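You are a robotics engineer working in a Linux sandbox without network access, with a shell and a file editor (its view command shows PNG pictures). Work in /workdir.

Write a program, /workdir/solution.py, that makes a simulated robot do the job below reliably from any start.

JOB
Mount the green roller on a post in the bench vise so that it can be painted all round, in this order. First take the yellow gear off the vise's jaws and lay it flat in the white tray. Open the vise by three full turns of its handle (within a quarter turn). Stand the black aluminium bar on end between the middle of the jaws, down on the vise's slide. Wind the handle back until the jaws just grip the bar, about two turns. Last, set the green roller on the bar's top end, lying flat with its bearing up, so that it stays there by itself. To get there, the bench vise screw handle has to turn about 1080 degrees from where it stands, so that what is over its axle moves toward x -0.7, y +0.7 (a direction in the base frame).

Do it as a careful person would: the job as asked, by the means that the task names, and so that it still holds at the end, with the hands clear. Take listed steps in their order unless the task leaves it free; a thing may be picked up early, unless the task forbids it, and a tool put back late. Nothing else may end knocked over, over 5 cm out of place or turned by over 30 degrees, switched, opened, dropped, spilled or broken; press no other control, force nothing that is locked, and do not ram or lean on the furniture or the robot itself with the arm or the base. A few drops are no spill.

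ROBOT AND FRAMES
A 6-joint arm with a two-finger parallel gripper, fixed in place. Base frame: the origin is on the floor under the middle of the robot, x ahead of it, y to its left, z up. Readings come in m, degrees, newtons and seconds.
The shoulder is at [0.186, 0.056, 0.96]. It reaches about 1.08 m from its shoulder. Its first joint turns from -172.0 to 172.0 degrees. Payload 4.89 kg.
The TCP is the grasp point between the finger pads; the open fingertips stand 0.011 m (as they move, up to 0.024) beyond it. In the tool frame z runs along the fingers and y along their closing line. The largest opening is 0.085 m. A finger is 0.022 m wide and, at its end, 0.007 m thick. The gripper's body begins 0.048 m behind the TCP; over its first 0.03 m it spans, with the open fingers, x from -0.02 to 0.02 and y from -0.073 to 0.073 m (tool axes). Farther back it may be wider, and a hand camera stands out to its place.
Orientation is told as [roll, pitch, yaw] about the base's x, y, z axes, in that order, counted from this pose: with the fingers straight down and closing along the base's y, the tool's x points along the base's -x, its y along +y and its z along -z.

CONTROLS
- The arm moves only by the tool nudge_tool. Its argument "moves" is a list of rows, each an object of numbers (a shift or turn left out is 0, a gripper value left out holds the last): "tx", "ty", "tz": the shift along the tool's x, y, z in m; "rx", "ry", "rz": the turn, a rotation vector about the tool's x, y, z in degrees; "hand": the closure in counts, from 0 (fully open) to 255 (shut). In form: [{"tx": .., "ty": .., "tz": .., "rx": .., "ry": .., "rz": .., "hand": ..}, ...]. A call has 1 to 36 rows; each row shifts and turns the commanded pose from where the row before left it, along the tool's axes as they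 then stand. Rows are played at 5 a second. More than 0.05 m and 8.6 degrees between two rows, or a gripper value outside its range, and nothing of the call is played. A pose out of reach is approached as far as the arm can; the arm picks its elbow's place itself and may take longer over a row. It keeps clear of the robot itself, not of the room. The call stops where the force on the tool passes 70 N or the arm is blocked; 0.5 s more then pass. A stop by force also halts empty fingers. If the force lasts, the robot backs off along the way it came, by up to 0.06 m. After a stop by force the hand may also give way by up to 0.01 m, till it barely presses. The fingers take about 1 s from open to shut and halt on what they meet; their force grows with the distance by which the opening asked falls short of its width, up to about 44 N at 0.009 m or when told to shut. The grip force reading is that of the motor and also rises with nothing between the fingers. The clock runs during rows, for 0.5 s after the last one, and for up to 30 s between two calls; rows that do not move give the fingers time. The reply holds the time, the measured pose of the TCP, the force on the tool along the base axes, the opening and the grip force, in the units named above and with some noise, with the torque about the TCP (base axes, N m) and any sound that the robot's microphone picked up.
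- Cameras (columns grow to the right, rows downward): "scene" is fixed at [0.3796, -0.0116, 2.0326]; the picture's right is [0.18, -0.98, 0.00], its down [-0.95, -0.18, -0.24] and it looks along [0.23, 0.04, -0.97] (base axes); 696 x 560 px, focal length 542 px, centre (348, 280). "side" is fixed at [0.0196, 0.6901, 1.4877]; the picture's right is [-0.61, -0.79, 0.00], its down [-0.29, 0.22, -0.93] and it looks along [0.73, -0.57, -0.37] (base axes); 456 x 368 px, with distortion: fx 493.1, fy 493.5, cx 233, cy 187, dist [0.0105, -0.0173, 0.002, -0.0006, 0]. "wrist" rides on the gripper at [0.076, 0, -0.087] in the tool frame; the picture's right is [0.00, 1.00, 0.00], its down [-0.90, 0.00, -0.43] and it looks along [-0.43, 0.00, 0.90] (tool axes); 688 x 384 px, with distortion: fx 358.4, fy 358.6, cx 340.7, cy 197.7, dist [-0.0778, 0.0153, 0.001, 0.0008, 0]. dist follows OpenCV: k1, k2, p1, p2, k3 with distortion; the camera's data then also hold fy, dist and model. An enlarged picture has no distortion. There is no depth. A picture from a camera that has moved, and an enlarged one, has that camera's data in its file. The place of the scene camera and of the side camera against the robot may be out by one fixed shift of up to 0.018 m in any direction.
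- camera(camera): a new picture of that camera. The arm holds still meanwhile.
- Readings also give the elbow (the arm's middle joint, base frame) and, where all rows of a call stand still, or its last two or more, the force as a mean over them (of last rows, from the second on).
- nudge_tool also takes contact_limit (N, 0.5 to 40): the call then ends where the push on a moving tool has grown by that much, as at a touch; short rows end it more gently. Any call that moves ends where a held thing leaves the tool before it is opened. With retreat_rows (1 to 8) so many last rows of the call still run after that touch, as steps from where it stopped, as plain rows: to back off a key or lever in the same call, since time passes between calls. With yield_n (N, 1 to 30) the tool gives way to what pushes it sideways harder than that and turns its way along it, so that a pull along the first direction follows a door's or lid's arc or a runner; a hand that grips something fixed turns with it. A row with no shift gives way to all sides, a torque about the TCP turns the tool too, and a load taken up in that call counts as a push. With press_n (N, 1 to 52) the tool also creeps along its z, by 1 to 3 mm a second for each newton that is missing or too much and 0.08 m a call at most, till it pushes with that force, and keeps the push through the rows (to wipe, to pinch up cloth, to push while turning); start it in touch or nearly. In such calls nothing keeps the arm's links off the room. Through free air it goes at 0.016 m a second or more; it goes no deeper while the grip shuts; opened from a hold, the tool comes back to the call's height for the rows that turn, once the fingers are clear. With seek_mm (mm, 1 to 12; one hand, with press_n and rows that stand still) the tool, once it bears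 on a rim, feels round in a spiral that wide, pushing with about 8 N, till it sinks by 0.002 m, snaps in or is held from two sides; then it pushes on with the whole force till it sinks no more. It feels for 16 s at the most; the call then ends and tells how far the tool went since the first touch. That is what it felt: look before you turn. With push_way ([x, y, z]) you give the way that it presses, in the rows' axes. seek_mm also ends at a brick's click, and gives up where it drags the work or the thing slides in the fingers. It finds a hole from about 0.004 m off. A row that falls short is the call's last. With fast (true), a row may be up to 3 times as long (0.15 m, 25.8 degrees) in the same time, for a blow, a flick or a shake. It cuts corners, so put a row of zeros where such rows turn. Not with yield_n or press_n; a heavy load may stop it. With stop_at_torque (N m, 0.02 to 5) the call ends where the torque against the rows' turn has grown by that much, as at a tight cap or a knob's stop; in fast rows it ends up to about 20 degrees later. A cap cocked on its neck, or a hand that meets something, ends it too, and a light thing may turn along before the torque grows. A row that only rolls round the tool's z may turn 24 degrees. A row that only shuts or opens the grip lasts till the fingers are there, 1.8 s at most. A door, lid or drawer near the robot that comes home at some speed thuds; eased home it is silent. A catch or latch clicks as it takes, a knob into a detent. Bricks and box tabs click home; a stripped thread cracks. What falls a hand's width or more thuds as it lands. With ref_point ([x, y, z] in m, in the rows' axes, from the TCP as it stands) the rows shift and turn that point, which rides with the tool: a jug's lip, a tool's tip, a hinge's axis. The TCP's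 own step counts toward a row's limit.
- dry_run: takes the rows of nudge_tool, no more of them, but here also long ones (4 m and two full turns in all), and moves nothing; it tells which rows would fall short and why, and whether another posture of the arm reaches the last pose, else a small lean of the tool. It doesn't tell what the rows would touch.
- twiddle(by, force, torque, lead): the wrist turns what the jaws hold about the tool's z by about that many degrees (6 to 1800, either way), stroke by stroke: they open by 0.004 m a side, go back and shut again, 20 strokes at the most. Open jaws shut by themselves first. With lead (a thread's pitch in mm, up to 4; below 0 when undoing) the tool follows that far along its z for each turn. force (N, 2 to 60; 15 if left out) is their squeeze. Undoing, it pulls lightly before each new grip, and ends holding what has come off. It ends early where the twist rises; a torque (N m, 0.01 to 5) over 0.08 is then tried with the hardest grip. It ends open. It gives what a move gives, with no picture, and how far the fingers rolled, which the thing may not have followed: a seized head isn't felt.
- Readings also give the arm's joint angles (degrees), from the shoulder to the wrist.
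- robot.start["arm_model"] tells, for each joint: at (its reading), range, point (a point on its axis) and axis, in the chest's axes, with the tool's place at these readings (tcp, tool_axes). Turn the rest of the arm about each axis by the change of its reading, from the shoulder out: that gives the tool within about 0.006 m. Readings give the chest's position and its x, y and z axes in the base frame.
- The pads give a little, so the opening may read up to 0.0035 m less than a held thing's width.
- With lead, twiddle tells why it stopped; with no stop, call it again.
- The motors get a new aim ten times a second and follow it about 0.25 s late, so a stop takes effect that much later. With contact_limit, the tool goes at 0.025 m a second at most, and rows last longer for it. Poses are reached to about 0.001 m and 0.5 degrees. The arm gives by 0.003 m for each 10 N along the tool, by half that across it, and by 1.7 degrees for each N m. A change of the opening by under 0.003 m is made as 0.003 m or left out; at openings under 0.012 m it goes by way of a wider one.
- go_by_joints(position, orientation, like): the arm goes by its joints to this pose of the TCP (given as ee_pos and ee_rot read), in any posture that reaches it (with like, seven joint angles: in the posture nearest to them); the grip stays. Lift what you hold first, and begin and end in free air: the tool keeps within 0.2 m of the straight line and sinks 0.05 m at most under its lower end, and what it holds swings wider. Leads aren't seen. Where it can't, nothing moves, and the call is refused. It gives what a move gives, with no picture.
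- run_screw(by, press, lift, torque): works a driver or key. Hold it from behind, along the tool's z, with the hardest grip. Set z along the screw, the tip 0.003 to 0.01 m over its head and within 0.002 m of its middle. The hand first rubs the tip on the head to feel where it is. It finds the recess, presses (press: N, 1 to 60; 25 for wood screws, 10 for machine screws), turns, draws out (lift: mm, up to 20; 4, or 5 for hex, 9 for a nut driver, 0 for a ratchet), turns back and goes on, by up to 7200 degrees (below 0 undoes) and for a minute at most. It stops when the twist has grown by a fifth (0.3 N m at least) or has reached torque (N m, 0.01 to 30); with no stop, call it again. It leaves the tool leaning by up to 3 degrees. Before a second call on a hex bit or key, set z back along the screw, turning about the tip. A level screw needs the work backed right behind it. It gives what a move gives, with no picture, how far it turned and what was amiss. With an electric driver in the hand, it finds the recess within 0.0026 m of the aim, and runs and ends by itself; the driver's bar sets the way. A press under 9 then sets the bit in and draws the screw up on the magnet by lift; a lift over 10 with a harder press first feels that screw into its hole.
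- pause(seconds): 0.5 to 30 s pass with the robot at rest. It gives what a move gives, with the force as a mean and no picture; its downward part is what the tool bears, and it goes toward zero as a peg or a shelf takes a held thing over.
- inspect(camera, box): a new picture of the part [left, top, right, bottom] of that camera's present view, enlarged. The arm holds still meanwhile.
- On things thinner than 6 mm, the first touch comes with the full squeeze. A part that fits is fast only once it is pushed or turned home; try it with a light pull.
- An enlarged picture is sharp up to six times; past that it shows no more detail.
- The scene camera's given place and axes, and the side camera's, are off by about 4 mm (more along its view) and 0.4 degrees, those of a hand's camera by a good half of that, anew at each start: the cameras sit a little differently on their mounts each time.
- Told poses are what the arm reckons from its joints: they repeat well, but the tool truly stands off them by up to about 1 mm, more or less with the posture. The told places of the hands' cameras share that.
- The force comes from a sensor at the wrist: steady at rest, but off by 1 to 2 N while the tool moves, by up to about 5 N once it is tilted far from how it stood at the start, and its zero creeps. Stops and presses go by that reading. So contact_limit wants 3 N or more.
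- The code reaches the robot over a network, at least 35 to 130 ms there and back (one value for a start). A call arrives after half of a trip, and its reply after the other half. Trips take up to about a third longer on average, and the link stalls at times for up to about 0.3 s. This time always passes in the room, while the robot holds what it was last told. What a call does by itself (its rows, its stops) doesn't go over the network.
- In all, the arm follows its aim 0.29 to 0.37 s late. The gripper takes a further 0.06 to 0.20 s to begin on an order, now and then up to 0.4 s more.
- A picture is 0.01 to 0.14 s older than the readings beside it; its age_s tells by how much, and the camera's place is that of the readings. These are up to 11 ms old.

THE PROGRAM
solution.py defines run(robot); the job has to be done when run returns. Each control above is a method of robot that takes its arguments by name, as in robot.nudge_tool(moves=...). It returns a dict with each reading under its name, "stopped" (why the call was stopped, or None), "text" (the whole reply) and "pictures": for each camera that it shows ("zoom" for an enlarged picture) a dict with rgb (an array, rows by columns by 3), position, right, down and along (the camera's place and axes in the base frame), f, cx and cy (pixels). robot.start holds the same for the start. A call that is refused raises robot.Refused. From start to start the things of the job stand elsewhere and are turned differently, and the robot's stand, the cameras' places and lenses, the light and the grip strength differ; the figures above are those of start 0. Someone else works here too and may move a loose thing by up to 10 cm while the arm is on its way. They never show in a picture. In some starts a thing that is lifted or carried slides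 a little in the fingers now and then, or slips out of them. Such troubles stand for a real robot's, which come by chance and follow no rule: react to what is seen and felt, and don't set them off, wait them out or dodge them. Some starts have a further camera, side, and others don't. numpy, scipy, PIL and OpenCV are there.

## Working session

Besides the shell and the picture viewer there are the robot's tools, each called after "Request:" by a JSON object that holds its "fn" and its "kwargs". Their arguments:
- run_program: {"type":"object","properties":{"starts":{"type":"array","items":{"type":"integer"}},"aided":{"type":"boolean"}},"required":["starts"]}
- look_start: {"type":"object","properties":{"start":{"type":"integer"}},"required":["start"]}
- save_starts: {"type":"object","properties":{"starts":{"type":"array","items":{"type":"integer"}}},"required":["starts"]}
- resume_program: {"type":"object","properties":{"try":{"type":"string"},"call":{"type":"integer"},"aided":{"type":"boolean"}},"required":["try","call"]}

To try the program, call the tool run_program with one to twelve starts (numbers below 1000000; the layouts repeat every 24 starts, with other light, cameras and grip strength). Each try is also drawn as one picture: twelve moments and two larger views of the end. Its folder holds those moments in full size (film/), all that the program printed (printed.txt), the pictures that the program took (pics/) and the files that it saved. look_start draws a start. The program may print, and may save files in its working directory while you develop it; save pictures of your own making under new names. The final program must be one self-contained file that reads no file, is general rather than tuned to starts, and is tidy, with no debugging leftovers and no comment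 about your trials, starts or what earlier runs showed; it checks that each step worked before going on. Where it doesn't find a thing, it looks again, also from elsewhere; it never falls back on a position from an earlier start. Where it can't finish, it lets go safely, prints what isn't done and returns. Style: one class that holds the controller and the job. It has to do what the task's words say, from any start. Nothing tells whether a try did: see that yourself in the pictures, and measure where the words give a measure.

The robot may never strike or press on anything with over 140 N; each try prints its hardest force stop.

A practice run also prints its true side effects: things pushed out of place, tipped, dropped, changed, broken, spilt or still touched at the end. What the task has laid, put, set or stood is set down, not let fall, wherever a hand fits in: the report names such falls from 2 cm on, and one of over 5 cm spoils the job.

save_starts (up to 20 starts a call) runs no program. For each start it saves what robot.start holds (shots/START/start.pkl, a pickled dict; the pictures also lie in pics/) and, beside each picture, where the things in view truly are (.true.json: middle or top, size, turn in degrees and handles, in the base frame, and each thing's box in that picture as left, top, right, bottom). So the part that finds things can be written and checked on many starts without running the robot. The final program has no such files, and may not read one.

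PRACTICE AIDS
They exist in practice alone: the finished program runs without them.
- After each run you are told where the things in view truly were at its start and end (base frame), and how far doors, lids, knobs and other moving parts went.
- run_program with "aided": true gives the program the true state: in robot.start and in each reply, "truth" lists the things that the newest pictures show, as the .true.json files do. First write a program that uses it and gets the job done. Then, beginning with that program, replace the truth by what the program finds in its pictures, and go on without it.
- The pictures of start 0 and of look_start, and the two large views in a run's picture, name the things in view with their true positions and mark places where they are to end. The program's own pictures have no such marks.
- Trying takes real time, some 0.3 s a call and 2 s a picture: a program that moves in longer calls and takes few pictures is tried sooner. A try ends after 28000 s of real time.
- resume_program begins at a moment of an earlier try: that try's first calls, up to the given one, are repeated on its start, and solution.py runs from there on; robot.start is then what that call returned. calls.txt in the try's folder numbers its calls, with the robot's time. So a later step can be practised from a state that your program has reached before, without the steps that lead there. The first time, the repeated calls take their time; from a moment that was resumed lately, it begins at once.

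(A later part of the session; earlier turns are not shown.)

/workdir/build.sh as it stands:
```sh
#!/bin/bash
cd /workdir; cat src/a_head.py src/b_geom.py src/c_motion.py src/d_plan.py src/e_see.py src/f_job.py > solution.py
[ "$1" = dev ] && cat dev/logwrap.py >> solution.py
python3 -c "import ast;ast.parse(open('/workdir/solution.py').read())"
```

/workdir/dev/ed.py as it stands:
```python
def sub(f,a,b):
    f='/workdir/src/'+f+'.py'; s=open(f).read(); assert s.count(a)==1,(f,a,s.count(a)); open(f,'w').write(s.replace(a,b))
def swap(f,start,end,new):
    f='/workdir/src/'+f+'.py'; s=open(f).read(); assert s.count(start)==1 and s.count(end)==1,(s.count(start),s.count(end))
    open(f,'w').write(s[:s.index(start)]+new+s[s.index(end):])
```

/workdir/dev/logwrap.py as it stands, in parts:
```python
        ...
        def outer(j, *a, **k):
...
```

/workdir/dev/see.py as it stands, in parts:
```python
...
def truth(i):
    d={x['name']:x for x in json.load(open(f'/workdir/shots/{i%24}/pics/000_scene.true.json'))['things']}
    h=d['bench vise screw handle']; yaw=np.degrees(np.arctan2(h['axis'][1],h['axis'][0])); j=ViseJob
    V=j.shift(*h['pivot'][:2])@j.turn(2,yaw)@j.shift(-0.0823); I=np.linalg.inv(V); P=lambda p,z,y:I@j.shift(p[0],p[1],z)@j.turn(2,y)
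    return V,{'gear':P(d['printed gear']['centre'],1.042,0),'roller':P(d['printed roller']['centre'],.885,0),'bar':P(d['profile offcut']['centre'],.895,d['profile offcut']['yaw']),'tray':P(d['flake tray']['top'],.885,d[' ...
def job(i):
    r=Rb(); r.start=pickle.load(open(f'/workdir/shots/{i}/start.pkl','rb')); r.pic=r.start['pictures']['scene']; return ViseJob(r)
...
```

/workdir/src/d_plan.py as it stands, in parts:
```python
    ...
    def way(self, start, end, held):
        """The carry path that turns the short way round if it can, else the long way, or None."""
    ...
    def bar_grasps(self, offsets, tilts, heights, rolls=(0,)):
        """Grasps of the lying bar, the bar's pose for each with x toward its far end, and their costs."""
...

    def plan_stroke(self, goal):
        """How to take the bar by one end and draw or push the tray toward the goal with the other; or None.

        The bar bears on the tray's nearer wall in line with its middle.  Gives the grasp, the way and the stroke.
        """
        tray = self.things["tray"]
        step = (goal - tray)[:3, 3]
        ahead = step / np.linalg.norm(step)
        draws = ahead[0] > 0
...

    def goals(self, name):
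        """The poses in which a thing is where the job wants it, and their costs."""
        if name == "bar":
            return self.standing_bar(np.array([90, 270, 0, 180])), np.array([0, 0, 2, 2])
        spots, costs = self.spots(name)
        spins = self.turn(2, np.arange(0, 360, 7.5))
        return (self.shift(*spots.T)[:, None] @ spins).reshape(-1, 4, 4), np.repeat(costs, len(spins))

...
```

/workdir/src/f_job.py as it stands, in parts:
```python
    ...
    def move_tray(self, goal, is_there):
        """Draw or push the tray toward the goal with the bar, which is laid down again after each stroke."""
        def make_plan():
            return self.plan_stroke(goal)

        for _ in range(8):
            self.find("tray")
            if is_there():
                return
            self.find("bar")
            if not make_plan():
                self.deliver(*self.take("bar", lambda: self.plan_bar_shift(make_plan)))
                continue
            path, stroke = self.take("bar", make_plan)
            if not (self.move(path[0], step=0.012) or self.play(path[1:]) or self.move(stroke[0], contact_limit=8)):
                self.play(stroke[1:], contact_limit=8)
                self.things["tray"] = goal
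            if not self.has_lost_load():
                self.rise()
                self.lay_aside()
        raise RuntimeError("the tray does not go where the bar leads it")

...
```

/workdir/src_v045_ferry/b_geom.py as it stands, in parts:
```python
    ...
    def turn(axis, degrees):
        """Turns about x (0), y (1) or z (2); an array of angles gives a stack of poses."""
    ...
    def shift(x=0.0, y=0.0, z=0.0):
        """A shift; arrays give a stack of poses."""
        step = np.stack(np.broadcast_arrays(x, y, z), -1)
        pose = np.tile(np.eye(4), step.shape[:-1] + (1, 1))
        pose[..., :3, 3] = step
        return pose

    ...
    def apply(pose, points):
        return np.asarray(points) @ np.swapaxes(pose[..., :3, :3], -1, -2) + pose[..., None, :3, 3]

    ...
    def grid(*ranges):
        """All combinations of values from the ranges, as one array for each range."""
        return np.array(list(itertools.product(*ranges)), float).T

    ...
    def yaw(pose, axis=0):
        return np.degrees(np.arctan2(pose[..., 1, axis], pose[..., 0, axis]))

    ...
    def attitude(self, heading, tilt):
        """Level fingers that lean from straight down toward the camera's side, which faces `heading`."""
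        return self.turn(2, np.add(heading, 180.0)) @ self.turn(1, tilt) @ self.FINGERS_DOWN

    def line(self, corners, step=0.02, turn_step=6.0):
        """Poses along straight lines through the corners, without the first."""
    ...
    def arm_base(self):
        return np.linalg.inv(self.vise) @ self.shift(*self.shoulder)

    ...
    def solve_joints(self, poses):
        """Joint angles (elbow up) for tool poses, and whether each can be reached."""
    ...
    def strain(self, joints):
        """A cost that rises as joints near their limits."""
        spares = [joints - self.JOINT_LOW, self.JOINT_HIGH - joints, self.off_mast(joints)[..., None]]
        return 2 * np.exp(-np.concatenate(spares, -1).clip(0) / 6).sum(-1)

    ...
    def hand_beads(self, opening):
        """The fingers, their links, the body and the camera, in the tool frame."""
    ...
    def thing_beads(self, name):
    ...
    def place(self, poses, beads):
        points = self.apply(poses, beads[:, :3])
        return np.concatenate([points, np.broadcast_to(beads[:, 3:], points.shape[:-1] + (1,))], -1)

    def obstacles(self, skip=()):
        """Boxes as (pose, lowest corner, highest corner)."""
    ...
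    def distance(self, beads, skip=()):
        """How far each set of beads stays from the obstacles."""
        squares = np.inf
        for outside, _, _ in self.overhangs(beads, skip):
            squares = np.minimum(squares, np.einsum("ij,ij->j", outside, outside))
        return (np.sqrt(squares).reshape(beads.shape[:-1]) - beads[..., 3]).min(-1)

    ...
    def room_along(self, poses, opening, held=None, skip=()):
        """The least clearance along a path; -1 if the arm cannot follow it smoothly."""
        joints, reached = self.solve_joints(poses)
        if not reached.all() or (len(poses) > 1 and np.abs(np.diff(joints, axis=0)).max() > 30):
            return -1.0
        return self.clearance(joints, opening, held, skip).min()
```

```bash
cd /workdir && cat > dev/l19k.py <<'EOF'
import sys,time; sys.path.insert(0,'/workdir/dev')
from see import *
self=j=job(19); V,th=truth(19); j.vise=V; j.things=dict(th); home=th['tray']
j.things['roller']=j.shift(-.25,-.011,.885); j.things['bar']=j.shift(-.378,-.0146,.895)@j.turn(2,67)
print('shoulder',j.arm_base[:3,3])
tray=home; ahead=np.array([1.,0,0]); draws=True
shares = ahead @ tray[:3, :2] / (self.TRAY_HALF - 0.004 * draws)
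side = np.abs(shares).argmax()
wall0 = tray[:3, 3] + ahead / abs(shares[side]) * (1 if draws else -1); print(wall0)
grasps, lying, take = self.bar_grasps((0.05,), (-80, -70, -60, 60, 70, 80), (0.002,))
for off in (0,-.005,-.01,-.015):
 for back in (.01,.015):
  for h in (.018,.026,.032,.036):
    wall=wall0+(0,off,0)
    height, heading, dip, flip = self.grid((h,), range(0, 360, 5), (25,30,35, 40, 45,50), (0, 180))
    bars = (self.shift(z=height) @ self.turn(2, heading) @ self.turn(1, dip) @ self.shift(-self.BAR_LENGTH / 2) @ self.turn(0, flip))
    edges = self.apply(bars, self.grid(np.arange(0, 0.061, 0.001), (-0.01, 0.01), (-0.01, 0.01)).T)
    lead = np.where(edges[..., 2] < self.TRAY_HEIGHT, edges @ tray[:3, side] * shares[side], -np.inf).argmax(1)
    starts = self.shift(*(wall - back * ahead - edges[np.arange(len(bars)), lead] * (1, 1, 0)).T) @ bars
    slack=self.distance(self.place(starts, self.thing_beads("bar")), ("bar", "bench"))
    poses = starts[:, None] @ np.linalg.inv(lying) @ grasps
    r=(j.solve_joints(poses)[1]&np.isfinite(take)).any(1)
    ok=r&(slack>.002)
    print(off,back,h,'reach',r.sum(),'ok',ok.sum(), [(int(heading[i]),int(dip[i]),int(flip[i]),round(slack[i]*1000,1)) for i in np.flatnonzero(ok)][:8])
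EOF
python3 dev/l19k.py
```

```text
shoulder [ 0.2132 -0.795   0.9599]
[-0.6234  0.001   0.885 ]
0 0.01 0.018 reach 0 ok 0 []
0 0.01 0.026 reach 0 ok 0 []
0 0.01 0.032 reach 0 ok 0 []
0 0.01 0.036 reach 5 ok 5 [(135, 40, 180, np.float64(9.3)), (135, 45, 180, np.float64(9.2)), (140, 40, 180, np.float64(9.2)), (140, 45, 180, np.float64(9.1)), (145, 45, 180, np.float64(9.0))]
0 0.015 0.018 reach 0 ok 0 []
0 0.015 0.026 reach 0 ok 0 []
0 0.015 0.032 reach 0 ok 0 []
0 0.015 0.036 reach 0 ok 0 []
-0.005 0.01 0.018 reach 0 ok 0 []
-0.005 0.01 0.026 reach 0 ok 0 []
-0.005 0.01 0.032 reach 3 ok 3 [(135, 45, 180, np.float64(11.2)), (140, 40, 180, np.float64(9.8)), (140, 45, 180, np.float64(10.4))]
-0.005 0.01 0.036 reach 11 ok 11 [(130, 45, 180, np.float64(11.2)), (135, 40, 180, np.float64(10.3)), (135, 45, 180, np.float64(11.1)), (135, 50, 180, np.float64(11.5)), (140, 35, 180, np.float64(8.5)), (140, 40, 180, np.float64(9.7)), (140, 45, 180, np.float64(10.2)), (140, 50, 180, np.float64(11.3))]
-0.005 0.015 0.018 reach 0 ok 0 []
-0.005 0.015 0.026 reach 0 ok 0 []
-0.005 0.015 0.032 reach 0 ok 0 []
-0.005 0.015 0.036 reach 5 ok 5 [(135, 40, 180, np.float64(11.6)), (135, 45, 180, np.float64(12.8)), (140, 40, 180, np.float64(11.0)), (140, 45, 180, np.float64(11.9)), (145, 45, 180, np.float64(11.1))]
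-0.01 0.01 0.018 reach 0 ok 0 []
-0.01 0.01 0.026 reach 0 ok 0 []
-0.01 0.01 0.032 reach 9 ok 9 [(135, 40, 180, np.float64(7.1)), (135, 45, 180, np.float64(8.1)), (135, 50, 180, np.float64(8.3)), (140, 40, 180, np.float64(6.3)), (140, 45, 180, np.float64(7.4)), (140, 50, 180, np.float64(7.4)), (145, 40, 180, np.float64(5.7)), (145, 45, 180, np.float64(6.3))]
-0.01 0.01 0.036 reach 16 ok 16 [(130, 40, 180, np.float64(8.2)), (130, 45, 180, np.float64(8.6)), (135, 35, 180, np.float64(6.4)), (135, 40, 180, np.float64(7.3)), (135, 45, 180, np.float64(7.8)), (135, 50, 180, np.float64(8.6)), (140, 35, 180, np.float64(5.9)), (140, 40, 180, np.float64(6.5))]
-0.01 0.015 0.018 reach 0 ok 0 []
-0.01 0.015 0.026 reach 0 ok 0 []
-0.01 0.015 0.032 reach 2 ok 2 [(140, 40, 180, np.float64(7.9)), (140, 45, 180, np.float64(8.8))]
-0.01 0.015 0.036 reach 9 ok 9 [(135, 40, 180, np.float64(9.0)), (135, 45, 180, np.float64(9.2)), (140, 35, 180, np.float64(7.0)), (140, 40, 180, np.float64(8.1)), (140, 45, 180, np.float64(8.5)), (140, 50, 180, np.float64(9.4)), (145, 40, 180, np.float64(7.3)), (145, 45, 180, np.float64(7.8))]
-0.015 0.01 0.018 reach 0 ok 0 []
-0.015 0.01 0.026 reach 5 ok 5 [(135, 45, 180, np.float64(4.6)), (140, 40, 180, np.float64(3.2)), (140, 45, 180, np.float64(3.5)), (140, 50, 180, np.float64(4.1)), (145, 45, 180, np.float64(2.6))]
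-0.015 0.01 0.032 reach 15 ok 13 [(130, 40, 180, np.float64(4.9)), (130, 45, 180, np.float64(5.6)), (135, 40, 180, np.float64(4.3)), (135, 45, 180, np.float64(4.6)), (135, 50, 180, np.float64(5.0)), (140, 35, 180, np.float64(3.0)), (140, 40, 180, np.float64(3.8)), (140, 45, 180, np.float64(3.7))]
-0.015 0.01 0.036 reach 20 ok 17 [(130, 35, 180, np.float64(4.7)), (130, 40, 180, np.float64(5.0)), (130, 45, 180, np.float64(5.7)), (130, 50, 180, np.float64(5.8)), (135, 35, 180, np.float64(3.8)), (135, 40, 180, np.float64(4.3)), (135, 45, 180, np.float64(4.6)), (135, 50, 180, np.float64(4.9))]
-0.015 0.015 0.018 reach 0 ok 0 []
-0.015 0.015 0.026 reach 0 ok 0 []
-0.015 0.015 0.032 reach 8 ok 8 [(135, 40, 180, np.float64(5.5)), (135, 45, 180, np.float64(6.3)), (140, 40, 180, np.float64(4.9)), (140, 45, 180, np.float64(5.3)), (140, 50, 180, np.float64(5.6)), (145, 40, 180, np.float64(4.3)), (145, 45, 180, np.float64(4.4)), (145, 50, 180, np.float64(4.9))]
-0.015 0.015 0.036 reach 17 ok 17 [(130, 40, 180, np.float64(6.4)), (130, 45, 180, np.float64(7.0)), (135, 35, 180, np.float64(5.3)), (135, 40, 180, np.float64(5.6)), (135, 45, 180, np.float64(6.4)), (135, 50, 180, np.float64(6.5)), (140, 35, 180, np.float64(4.5)), (140, 40, 180, np.float64(4.9))]
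```

```bash
cd /workdir && cat > /tmp/e1.py <<'EOF'
import sys; sys.path.insert(0,'/workdir/dev')
from ed import *
swap('d_plan','    def plan_stroke(self, goal):','    def goals(self, name):','''    def rake_poses(self, ahead):
        """Poses of the bar whose lower end, going ahead, is about to bear on the tray's nearer wall; and their costs.

        The tray keeps its heading if the bar bears on it in line with its middle.
        """
        tray, draws = self.things["tray"], ahead[0] > 0
        shares = ahead @ tray[:3, :2] / (self.TRAY_HALF - 0.004 * draws)
        axis = np.abs(shares).argmax()
        aside, height, heading, dip, flip = self.grid(np.arange(-0.015, 0.016, 0.005), (0.018, 0.026, 0.032),
                                                      range(120, 181, 5), (35, 40, 45), (0, 180))
        spots = (tray[:3, 3] + ahead * ((1 if draws else -1) / abs(shares[axis]) - 0.01)
                 + np.outer(aside, tray[:3, 1 - axis]))
        bars = (self.shift(z=height) @ self.turn(2, heading) @ self.turn(1, dip)
                @ self.shift(-self.BAR_LENGTH / 2) @ self.turn(0, flip))
        edges = self.apply(bars, self.grid(np.arange(0, 0.061, 0.001), (-0.01, 0.01), (-0.01, 0.01)).T)
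        lead = np.where(edges[..., 2] < self.TRAY_HEIGHT, edges @ tray[:3, axis] * shares[axis], -np.inf).argmax(1)
        bars = self.shift(*(spots - edges[np.arange(len(bars)), lead] * (1, 1, 0)).T) @ bars
        from_corner = self.TRAY_HALF[1 - axis] - np.abs((spots + 0.01 * ahead - tray[:3, 3]) @ tray[:3, 1 - axis])
        free = self.distance(self.place(bars, self.thing_beads("bar")), ("bar", "bench")) > 0.002
        free &= from_corner > 0.008
        return bars[free], (200 * height + 600 * np.abs(aside))[free]

    def plan_stroke(self, goal):
        """How to take the bar by one end and bring the tray nearer to the goal with the other; or None."""
        step = (goal - self.things["tray"])[:3, 3]
        ahead, length = step / np.linalg.norm(step), min(np.linalg.norm(step), 0.1)
        bars, costs = self.rake_poses(ahead)
        grasps, lying, take = self.bar_grasps((0.05,), (-80, -70, -60, 60, 70, 80), (0.002,))
        grasps, lying, take = (part[np.isfinite(take)] for part in (grasps, lying, take))
        ends = self.shift(*np.outer(ahead, (0, length + 0.01, length)))
        poses = ends[:, None, None] @ bars[:, None] @ np.linalg.inv(lying) @ grasps
        joints, reached = self.solve_joints(poses)
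        costs = np.where(reached.all(0), costs[:, None] + take + self.strain(joints).max(0), np.inf)
        for best in np.argsort(costs, None)[:min(40, np.isfinite(costs).sum())]:
            i, j = np.unravel_index(best, costs.shape)
            held = "bar", np.linalg.inv(grasps[j]) @ self.things["bar"]
            stroke = self.line(poses[:, i, j], 0.005)
            if self.room_along(stroke, self.BAR_WIDTH, held, ("tray",)) > 0.002:
                path = self.way(grasps[j], poses[0, i, j], held)
                if path is not None:
                    return grasps[j], path, stroke
        return None

''')
EOF
python3 /tmp/e1.py && ./build.sh && python3 dev/l19j.py
```

```text
home P[-691 1 885] y-155 t0 bar P[-362 -19 895] y41 t0 roller P[-487 5 885] y-180 t0
bar (-0.378, -0.0146, 67)
   grasp P[-403 -73 908] y67 t60 start P[-573 -61 986] y-40 t80 bar P[-617 -25 956] y140 t40 end P[-478 -61 986] y-40 t80 0.1
  tray (-0.5, -0.004, 26)   grasp P[-403 -73 908] y67 t60 start P[-347 -79 981] y-50 t75 bar P[-382 -38 945] y130 t45 end P[-442 -77 981] y-50 t75 0.1
  tray (-0.513, -0.019, 44)   grasp P[-403 -73 908] y67 t60 start P[-371 -108 981] y-45 t75 bar P[-409 -70 945] y135 t45 end P[-465 -97 981] y-45 t75 0.1
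  tray (-0.5, 0, 15)   grasp P[-403 -73 908] y67 t60 start P[-353 -73 981] y-50 t75 bar P[-388 -32 945] y130 t45 end P[-448 -73 981] y-50 t75 0.1
  tray (-0.6, -0.004, 26)   grasp P[-403 -73 908] y67 t60 start P[-440 -75 981] y-45 t75 bar P[-478 -36 945] y135 t45 end P[-526 -70 981] y-45 t75 0.1
  tray (-0.6, -0.01, 35)   grasp P[-403 -73 908] y67 t60 start P[-444 -98 981] y-40 t75 bar P[-486 -63 945] y140 t45 end P[-530 -87 981] y-40 t75 0.1
  tray (-0.66, -0.01, 30)   grasp P[-403 -73 908] y67 t60 start P[-514 -110 981] y-40 t75 bar P[-556 -76 945] y140 t45 end P[-540 -101 981] y-40 t75 0.1
bar (-0.34, -0.01, 60)
   grasp P[-372 -65 908] y60 t60 start P[-578 -66 986] y-45 t80 bar P[-618 -26 956] y135 t40 end P[-483 -66 986] y-45 t80 0.1
  tray (-0.5, -0.004, 26)   grasp P[-372 -65 908] y60 t60 start P[-347 -79 981] y-50 t75 bar P[-382 -38 945] y130 t45 end P[-442 -77 981] y-50 t75 0.1
  tray (-0.513, -0.019, 44)   grasp P[-372 -65 908] y60 t60 start P[-371 -108 981] y-45 t75 bar P[-409 -70 945] y135 t45 end P[-465 -97 981] y-45 t75 0.1
  tray (-0.5, 0, 15)   grasp P[-372 -65 908] y60 t60 start P[-353 -73 981] y-50 t75 bar P[-388 -32 945] y130 t45 end P[-448 -73 981] y-50 t75 0.1
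  tray (-0.6, -0.004, 26)   grasp P[-372 -65 908] y60 t60 start P[-440 -75 981] y-45 t75 bar P[-478 -36 945] y135 t45 end P[-526 -70 981] y-45 t75 0.1
  tray (-0.6, -0.01, 35)   grasp P[-372 -65 908] y60 t60 start P[-444 -98 981] y-40 t75 bar P[-486 -63 945] y140 t45 end P[-530 -87 981] y-40 t75 0.1
  tray (-0.66, -0.01, 30)   grasp P[-372 -65 908] y60 t60 start P[-514 -110 981] y-40 t75 bar P[-556 -76 945] y140 t45 end P[-540 -101 981] y-40 t75 0.1
bar (-0.34, -0.01, 90)
   None 0.0
  tray (-0.5, -0.004, 26)   None 0.0
  tray (-0.513, -0.019, 44)   None 0.0
  tray (-0.5, 0, 15)   None 0.0
  tray (-0.6, -0.004, 26)   None 0.0
  tray (-0.6, -0.01, 35)   None 0.0
  tray (-0.66, -0.01, 30)   None 0.0
bar (-0.34, -0.01, 120)
   grasp P[-306 -68 902] y-60 t80 start P[-562 -52 984] y150 t65 bar P[-614 -22 951] y150 t35 end P[-467 -52 984] y150 t65 0.1
  tray (-0.5, -0.004, 26)   grasp P[-308 -65 908] y-60 t60 start P[-350 -75 985] y-50 t25 bar P[-379 -42 937] y130 t35 end P[-445 -73 985] y-50 t25 0.1
  tray (-0.513, -0.019, 44)   grasp P[-308 -65 908] y-60 t60 start P[-366 -97 985] y-50 t25 bar P[-394 -63 937] y130 t35 end P[-460 -86 985] y-50 t25 0.1
  tray (-0.5, 0, 15)   grasp P[-307 -67 905] y-60 t70 start P[-354 -73 984] y-50 t35 bar P[-384 -36 937] y130 t35 end P[-449 -72 984] y-50 t35 0.1
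  tray (-0.6, -0.004, 26)   grasp P[-307 -67 905] y-60 t70 start P[-423 -43 984] y155 t65 bar P[-471 -20 945] y155 t45 end P[-509 -38 984] y155 t65 0.1
  tray (-0.6, -0.01, 35)   grasp P[-307 -67 905] y-60 t70 start P[-420 -60 984] y165 t65 bar P[-472 -46 945] y165 t45 end P[-506 -49 984] y165 t65 0.1
  tray (-0.66, -0.01, 30)   grasp P[-307 -67 905] y-60 t70 start P[-490 -72 984] y165 t65 bar P[-542 -59 945] y165 t45 end P[-516 -63 984] y165 t65 0.1
bar (-0.37, -0.01, 30)
   None 0.0
  tray (-0.5, -0.004, 26)   None 0.0
  tray (-0.513, -0.019, 44)   None 0.0
  tray (-0.5, 0, 15)   None 0.0
  tray (-0.6, -0.004, 26)   None 0.0
  tray (-0.6, -0.01, 35)   None 0.0
  tray (-0.66, -0.01, 30)   None 0.0
```

```bash
cd /workdir && cat > /tmp/e1.py <<'EOF'
import sys; sys.path.insert(0,'/workdir/dev')
from ed import *
sub('f_job','''                self.things["tray"] = goal
            if not self.has''','''                self.things["tray"] = self.shift(*(self.tool - stroke[0])[:2, 3]) @ self.things["tray"]
            if not self.has''')
EOF
python3 /tmp/e1.py; cat runs/047*/log.txt | cut -c1-220 | grep -n -B22 -A8 'dz 10' | head -70; ls runs/047*/ runs/047*/pics | head -80
```

```text
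25-   #11 [25] plan_transfer gear -> None  (0.2s)
26-   #11 [25] plan_transfer gear -> None  (0.2s)
27-   #11 [25] plan_transfer gear -> None  (0.2s)
28-   #11 [25] plan_transfer gear -> None  (0.2s)
29-   #11 [25] plan_transfer gear -> None  (0.2s)
30-   #11 [25] plan_transfer gear -> None  (0.2s)
31-   #11 [25] plan_transfer gear -> None  (0.2s)
32-   #11 [25] plan_transfer gear -> None  (0.2s)
33-   #11 [25] plan_transfer gear -> None  (0.3s)
34-   #11 [25] plan_transfer gear -> (P[  13.9   -2.5 1073.4] y142 t56.0, arr(31, 4, 4), P[-527.8  -15.1  920.4] y142 t56.0, True)  (0.3s)
35-     #13 [33] look_at [-0.4857  0.0034  0.885 ] roller -> wrist tool P[-443.5  -21.4  987.2] y150 t34.7 (0.0s)
36-     #13 [33] search roller -> (P[-486.7    2.   885. ] y0 t0.0, 0.964)  (0.0s)
37-   #13 [33] find roller -> P[-486.7    2.   885. ] y0 t0.0  (0.1s)
38-       #15 [34] look_at [-0.4867  0.002   0.885 ] roller -> wrist tool P[-443.9  -22.   986.5] y150 t35.2 (0.0s)
39-       #15 [34] search roller -> (P[-486.8    2.2  885. ] y0 t0.0, 0.964)  (0.0s)
40-     #15 [34] find roller -> P[-486.8    2.2  885. ] y0 t0.0  (0.1s)
41-       #19 [47] refine roller P[-486.8    2.2  885. ] y0 t0.0 -> (P[-486.6    2.6  885. ] y0 t0.0, 0.946)  (0.0s)
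42-     #19 [47] has_moved roller -> False  (0.0s)
43-   #21 [51] take roller fn -> (arr(14, 4, 4), P[-252.4  -18.9  907.4] y75 t56.0) grip [-13.4   0.   20.2] load P[-486.9    2.1  884.8] y-75 t0.2 gap 0.0484 33.8N (0.4s)
44-       #24 STOP stopped in row 3: the force on the tool changed by as much as was aske [-2.4 -1.8  1.3] 0.0484
45-       #25 STOP stopped in row 4: the force on the tool changed by as much as was aske [-2.  -1.8  1.6] 0.0484
46-       #26 STOP stopped in row 4: the force on the tool changed by as much as was aske [-1.9 -2.1  1.5] 0.0484
47:     #26 [60] lower P[-252.4  -18.9  907.4] y75 t56.0 0.018 -> True dz 10.0 (0.0s)
48-   #28 [64] deliver -> False  (0.0s)
49-     #31 [67] look_at [-0.2502 -0.0098  0.895 ] roller -> wrist tool P[-257.4  -39.5 1004. ] y75 t25.3 (0.0s)
50-     #31 [67] search roller -> (P[-250.6  -11.4  885. ] y0 t0.0, 0.964)  (0.0s)
51-   #31 [67] find roller -> P[-250.6  -11.4  885. ] y0 t0.0  (0.1s)
52-     #33 [68] look_at [-0.2506 -0.0114  0.885 ] roller -> wrist tool P[-258.9  -39.5  994.1] y75 t24.9 (0.0s)
53-     #33 [68] search roller -> (P[-250.4  -11.4  885. ] y0 t0.0, 0.964)  (0.0s)
54-   #33 [68] find roller -> P[-250.4  -11.4  885. ] y0 t0.0  (0.1s)
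55-         #35 [71] look_at [-0.6896 -0.0035  0.885 ] tray 25 range(0, 360, 15) 0.34 None -> wrist tool P[-599.2 -162.2 1110.5] y120 t57.8 (0.0s)
runs/047_start43/:
calls.txt
film
film.png
log.txt
pics
printed.txt
solution.py

runs/047_start43/pics:
000_scene.json
000_scene.png
000_side.json
000_side.png
000_wrist.json
000_wrist.png
001_scene.json
001_scene.png
004_wrist.json
004_wrist.png
006_wrist.json
006_wrist.png
009_wrist.json
009_wrist.png
012_wrist.json
012_wrist.png
015_wrist.json
015_wrist.png
018_wrist.json
018_wrist.png
020_wrist.json
020_wrist.png
025_wrist.json
025_wrist.png
040_wrist.json
040_wrist.png
043_wrist.json
043_wrist.png
045_wrist.json
045_wrist.png
048_wrist.json
048_wrist.png
050_wrist.json
050_wrist.png
054_wrist.json
054_wrist.png
058_wrist.json
058_wrist.png
075_wrist.json
075_wrist.png
077_wrist.json
077_wrist.png
080_wrist.json
080_wrist.png
085_wrist.json
085_wrist.png
108_wrist.json
108_wrist.png
109_scene.json
109_scene.png
111_wrist.json
111_wrist.png
113_wrist.json
113_wrist.png
119_wrist.json
119_wrist.png
125_wrist.json
125_wrist.png
132_wrist.json
132_wrist.png
134_wrist.json
134_wrist.png
136_wrist.json
136_wrist.png
138_wrist.json
138_wrist.png
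140_wrist.json
140_wrist.png
143_wrist.json
143_wrist.png
```

```bash
cd /workdir && sed -n 18,34p runs/047*/calls.txt | cut -c1-400; ls runs/047*/film; cat dev/pics.py
```

```text
18 46.7 s nudge_tool
19 46.8 s camera
20 49.1 s nudge_tool
21 51.4 s nudge_tool
22 52.5 s nudge_tool
23 55.8 s nudge_tool
24 57.3 s nudge_tool
25 58.7 s nudge_tool
26 60.1 s nudge_tool
27 62.0 s nudge_tool
28 63.7 s nudge_tool
29 65.2 s nudge_tool
30 66.9 s nudge_tool
31 66.9 s camera
32 67.9 s nudge_tool
33 67.9 s camera
34 70.7 s nudge_tool
00_0s.png
01_14s.png
02_33s.png
03_56s.png
04_74s.png
05_95s.png
06_107s.png
07_134s.png
08_157s.png
09_183s.png
10_215s.png
11_250s.png
import glob,re,sys,numpy as np,cv2
from PIL import Image
def timeline(run):
    ts=[float(l.split()[1]) for l in open(f'/workdir/runs/{run}/calls.txt') if l.split()[-1]=='camera']
    fs=[f for f in sorted(glob.glob(f'/workdir/runs/{run}/pics/*.png'),key=lambda f:int(f.split('/')[-1].split('_')[0])) if '/000_' not in f]
    return list(zip(ts,fs))
def at(run,t,cam='wrist'): return min((x for x in timeline(run) if cam in x[1].split('/')[-1]),key=lambda x:abs(x[0]-t))[1]
def crops(items,out='/workdir/v/a.png',cols=4,box=(48,348,194,494),scale=1):
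    ims=[]
    for f,label in items:
        im=np.array(Image.open(f).convert('RGB'))[box[0]:box[1],box[2]:box[3]].copy(); im=cv2.resize(im,None,fx=scale,fy=scale,interpolation=cv2.INTER_AREA)
        cv2.putText(im,label,(3,14),0,.45,(255,0,0),1); ims.append(im)
    while len(ims)%cols: ims.append(0*ims[0])
    Image.fromarray(np.vstack([np.hstack(ims[k:k+cols]) for k in range(0,len(ims),cols)])).save(out)
```

View /workdir/runs/047_start43/film/03_56s.png

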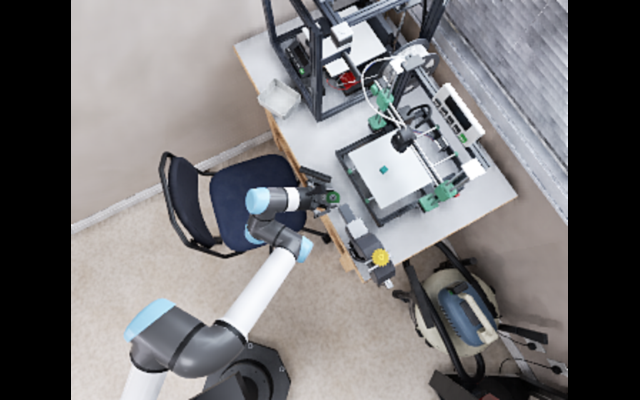

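```bash
cd /workdir && cat > /tmp/c.py <<'EOF'
import sys,time; sys.path.insert(0,'/workdir/dev')
from see import *
self=j=job(19); V,th=truth(19); j.vise=V; j.things=dict(th); del j.things['roller']
pose=j.shift(-.2524,-.0189,.9174)@j.attitude(255,56); print(j.yaw(pose), pose.round(3))
b=j.place(pose,j.hand_beads(0.05))
for (P,lo,hi) in j.obstacles():
    q=j.apply(np.linalg.inv(P),b[:,:3]); d=np.linalg.norm(np.maximum(np.maximum(np.array(lo)-q,q-np.array(hi)),0),axis=1)-b[:,3]
    if d.min()<.03: print(np.round(lo,3),np.round(hi,3),round(d.min()*1000,1),j.hand_beads(.05)[d.argmin()].round(3),b[d.argmin()].round(3))
EOF
python3 /tmp/c.py; ./build.sh dev
```

```text
-105.00000000000001 [[-0.145 -0.966 -0.215 -0.252]
 [-0.54   0.259 -0.801 -0.019]
 [ 0.829  0.    -0.559  0.917]
 [ 0.     0.     0.     1.   ]]
[-1.1   -0.056  0.   ] [0.055 0.7   0.885] 13.3 [-0.008  0.028  0.017  0.004] [-0.282 -0.021  0.902  0.004]
[-0.138 -0.03   0.92 ] [-0.018  0.03   0.983] 24.6 [ 0.    -0.063 -0.079  0.012] [-0.175  0.028  0.962  0.012]
[-0.396  0.079  0.885] [-0.07   0.55   0.927] -10.6 [-0.048  0.011 -0.089  0.011] [-0.237  0.081  0.927  0.011]
[-0.309  0.074  0.92 ] [-0.291  0.1    0.938] 12.2 [-0.007  0.063 -0.079  0.008] [-0.295  0.064  0.956  0.008]
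[-0.189  0.074  0.92 ] [-0.171  0.1    0.938] -1.7 [-0.045 -0.02  -0.113  0.016] [-0.202  0.091  0.943  0.016]
[-0.352  0.096  0.92 ] [-0.122  0.38   0.97 ] -23.2 [ 0.     0.    -0.125  0.046] [-0.226  0.081  0.987  0.046]
[-0.315  0.195  1.05 ] [-0.24  0.24  1.2 ] 19.2 [ 0.     0.    -0.2    0.046] [-0.209  0.141  1.029  0.046]
[-0.218 -0.017  0.929] [0.02  0.017 0.965] -8.0 [-0.007 -0.047 -0.034  0.008] [-0.199 -0.     0.93   0.008]
[-0.06 -0.01 -0.01] [0.06 0.01 0.01] 26.5 [-0.007  0.047 -0.034  0.008] [-0.29   0.024  0.93   0.008]
```

Request:
{"fn": "run_program", "kwargs": {"starts": [19,43]}}

```text
start 19: the program ran to its end; ended at 272 s after 139 calls; force stops 0; side effects: flake tray was pushed out of place; picture: runs/048_start19/film.png
truly, at the start (base frame, m): printed gear middle [0.27, -0.8, 1.051], turned -180.0 degrees; flake tray top [0.964, -0.796, 0.889], turned -65.0 degrees; bench vise screw handle middle [0.187, -0.795, 0.927], turned to 360.0 degrees (shut -1080.0, open 5400.0); profile offcut middle [0.635, -0.776, 0.895], turned -139.0 degrees; printed roller middle [0.76, -0.8, 0.893], turned -180.0 degrees
truly, at the end (base frame, m): printed gear middle [0.27, -0.8, 1.051], turned -180.0 degrees; flake tray top [0.872, -0.792, 0.889], turned -54.0 degrees; bench vise screw handle middle [0.187, -0.795, 0.927], turned to 360.0 degrees (shut -1080.0, open 5400.0); profile offcut middle [0.652, -0.797, 0.895], turned -90.0 degrees; printed roller middle [0.522, -0.787, 0.893], turned 150.0 degrees; bench vise jaw middle [0.294, -0.795, 0.965], slid to 0.004 (shut -0.012, open 0.06); second printed roller bearing middle [0.522, -0.787, 0.904], slid to 0.0 (shut 0.0, open 0.006); test cube middle [0.515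, -0.975, 0.973], turned -170.0 degrees; green-trim printer bed middle [0.515, -1.005, 0.954], slid to -0.0 (shut -0.02, open 0.12); green-trim printer print head middle [0.545, -1.034, 1.103], slid to 0.0 (shut -0.08, open 0.14); green-trim printer gantry middle [0.566, -1.056, 1.1], slid to -0.0 (shut -0.09, open 0.095); green-trim printer feed tube middle [0.643, -0.993, 1.244]; green-trim printer print button middle [0.421, -1.067, 1.296], slid to -0.0 (shut 0.0, open 0.003); green-trim printer home button middle [0.448, -1.067, 1.296], slid to -0.0 (shut 0.0, open 0.003); green-trim printer unload button middle [0.475, -1.067, 1.296], slid to -0.0 (shut 0.0, open 0.003); green-trim printer load button middle [0.502, -1.067, 1.296], slid to -0.0 (shut 0.0, open 0.003)
truly, parts that move: bench vise screw handle turns from -1080 (shut) to 5400 (open) degrees: 360 at the start, 360 to 360 on the way, 360 at the end; bench vise jaw slides from -12 (shut) to 60 (open) mm: 4 at the start, 4 to 4 on the way, 4 at the end; green-trim printer print button slides from 0 (shut) to 3 (open) mm: -0 at the start, -0 to -0 on the way, -0 at the end; green-trim printer home button slides from 0 (shut) to 3 (open) mm: -0 at the start, -0 to -0 on the way, -0 at the end; green-trim printer print head slides from -80 (shut) to 140 (open) mm: 0 at the start, 0 to 0 on the way, 0 at the end; green-trim printer unload button slides from 0 (shut) to 3 (open) mm: -0 at the start, -0 to -0 on the way, -0 at the end; green-trim printer load button slides from 0 (shut) to 3 (open) mm: -0 at the start, -0 to -0 on the way, -0 at the end; green-trim printer heat button slides from 0 (shut) to 3 (open) mm: -0 at the start, -0 to -0 on the way, -0 at the end
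Stopped: the bar is not to be found. Not done: lay the gear in the tray; open the vise by three turns; stand the bar between the jaws; wind the jaws onto the bar; set the roller on the bar.

start 43: the program ran to its end; ended at 240 s after 125 calls; force stops 0; side effects: flake tray was pushed out of place; picture: runs/048_start43/film.png
truly, at the start (base frame, m): printed gear middle [0.27, -0.8, 1.051], turned 180.0 degrees; flake tray top [0.964, -0.796, 0.889], turned -65.0 degrees; bench vise screw handle middle [0.186, -0.795, 0.927], turned to 360.0 degrees (shut -1080.0, open 5400.0); profile offcut middle [0.635, -0.776, 0.895], turned -139.0 degrees; bench vise jaws top [0.267, -0.795, 0.977], turned 180.0 degrees; printed roller middle [0.76, -0.8, 0.893], turned 180.0 degrees
truly, at the end (base frame, m): printed gear middle [0.27, -0.8, 1.051], turned 180.0 degrees; flake tray top [0.881, -0.795, 0.889], turned -51.0 degrees; bench vise screw handle middle [0.186, -0.795, 0.927], turned to 360.0 degrees (shut -1080.0, open 5400.0); profile offcut middle [0.653, -0.799, 0.895], turned -90.0 degrees; bench vise jaws top [0.267, -0.795, 0.977], turned 180.0 degrees; printed roller middle [0.523, -0.787, 0.893], turned 150.0 degrees; bench vise jaw middle [0.294, -0.795, 0.965], slid to 0.004 (shut -0.012, open 0.06); second printed roller bearing middle [0.523, -0.787, 0.904], slid to 0.0 (shut 0.0, open 0.006); test cube middle [0.515, -0.975, 0.973], turned -170.0 degrees; green-trim printer bed middle [0.515, -1.005, 0.954], slid to -0.0 (shut -0.02, open 0.12)
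truly, parts that move: bench vise screw handle turns from -1080 (shut) to 5400 (open) degrees: 360 at the start, 360 to 360 on the way, 360 at the end; bench vise jaw slides from -12 (shut) to 60 (open) mm: 4 at the start, 4 to 4 on the way, 4 at the end; green-trim printer print button slides from 0 (shut) to 3 (open) mm: -0 at the start, -0 to -0 on the way, -0 at the end; green-trim printer home button slides from 0 (shut) to 3 (open) mm: -0 at the start, -0 to -0 on the way, -0 at the end; green-trim printer print head slides from -80 (shut) to 140 (open) mm: 0 at the start, 0 to 0 on the way, 0 at the end; green-trim printer unload button slides from 0 (shut) to 3 (open) mm: -0 at the start, -0 to -0 on the way, -0 at the end; green-trim printer load button slides from 0 (shut) to 3 (open) mm: -0 at the start, -0 to -0 on the way, -0 at the end; green-trim printer bed slides from -20 (shut) to 120 (open) mm: -0 at the start, -0 to -0 on the way, -0 at the end
Stopped: the bar is not to be found. Not done: lay the gear in the tray; open the vise by three turns; stand the bar between the jaws; wind the jaws onto the bar; set the roller on the bar.
```

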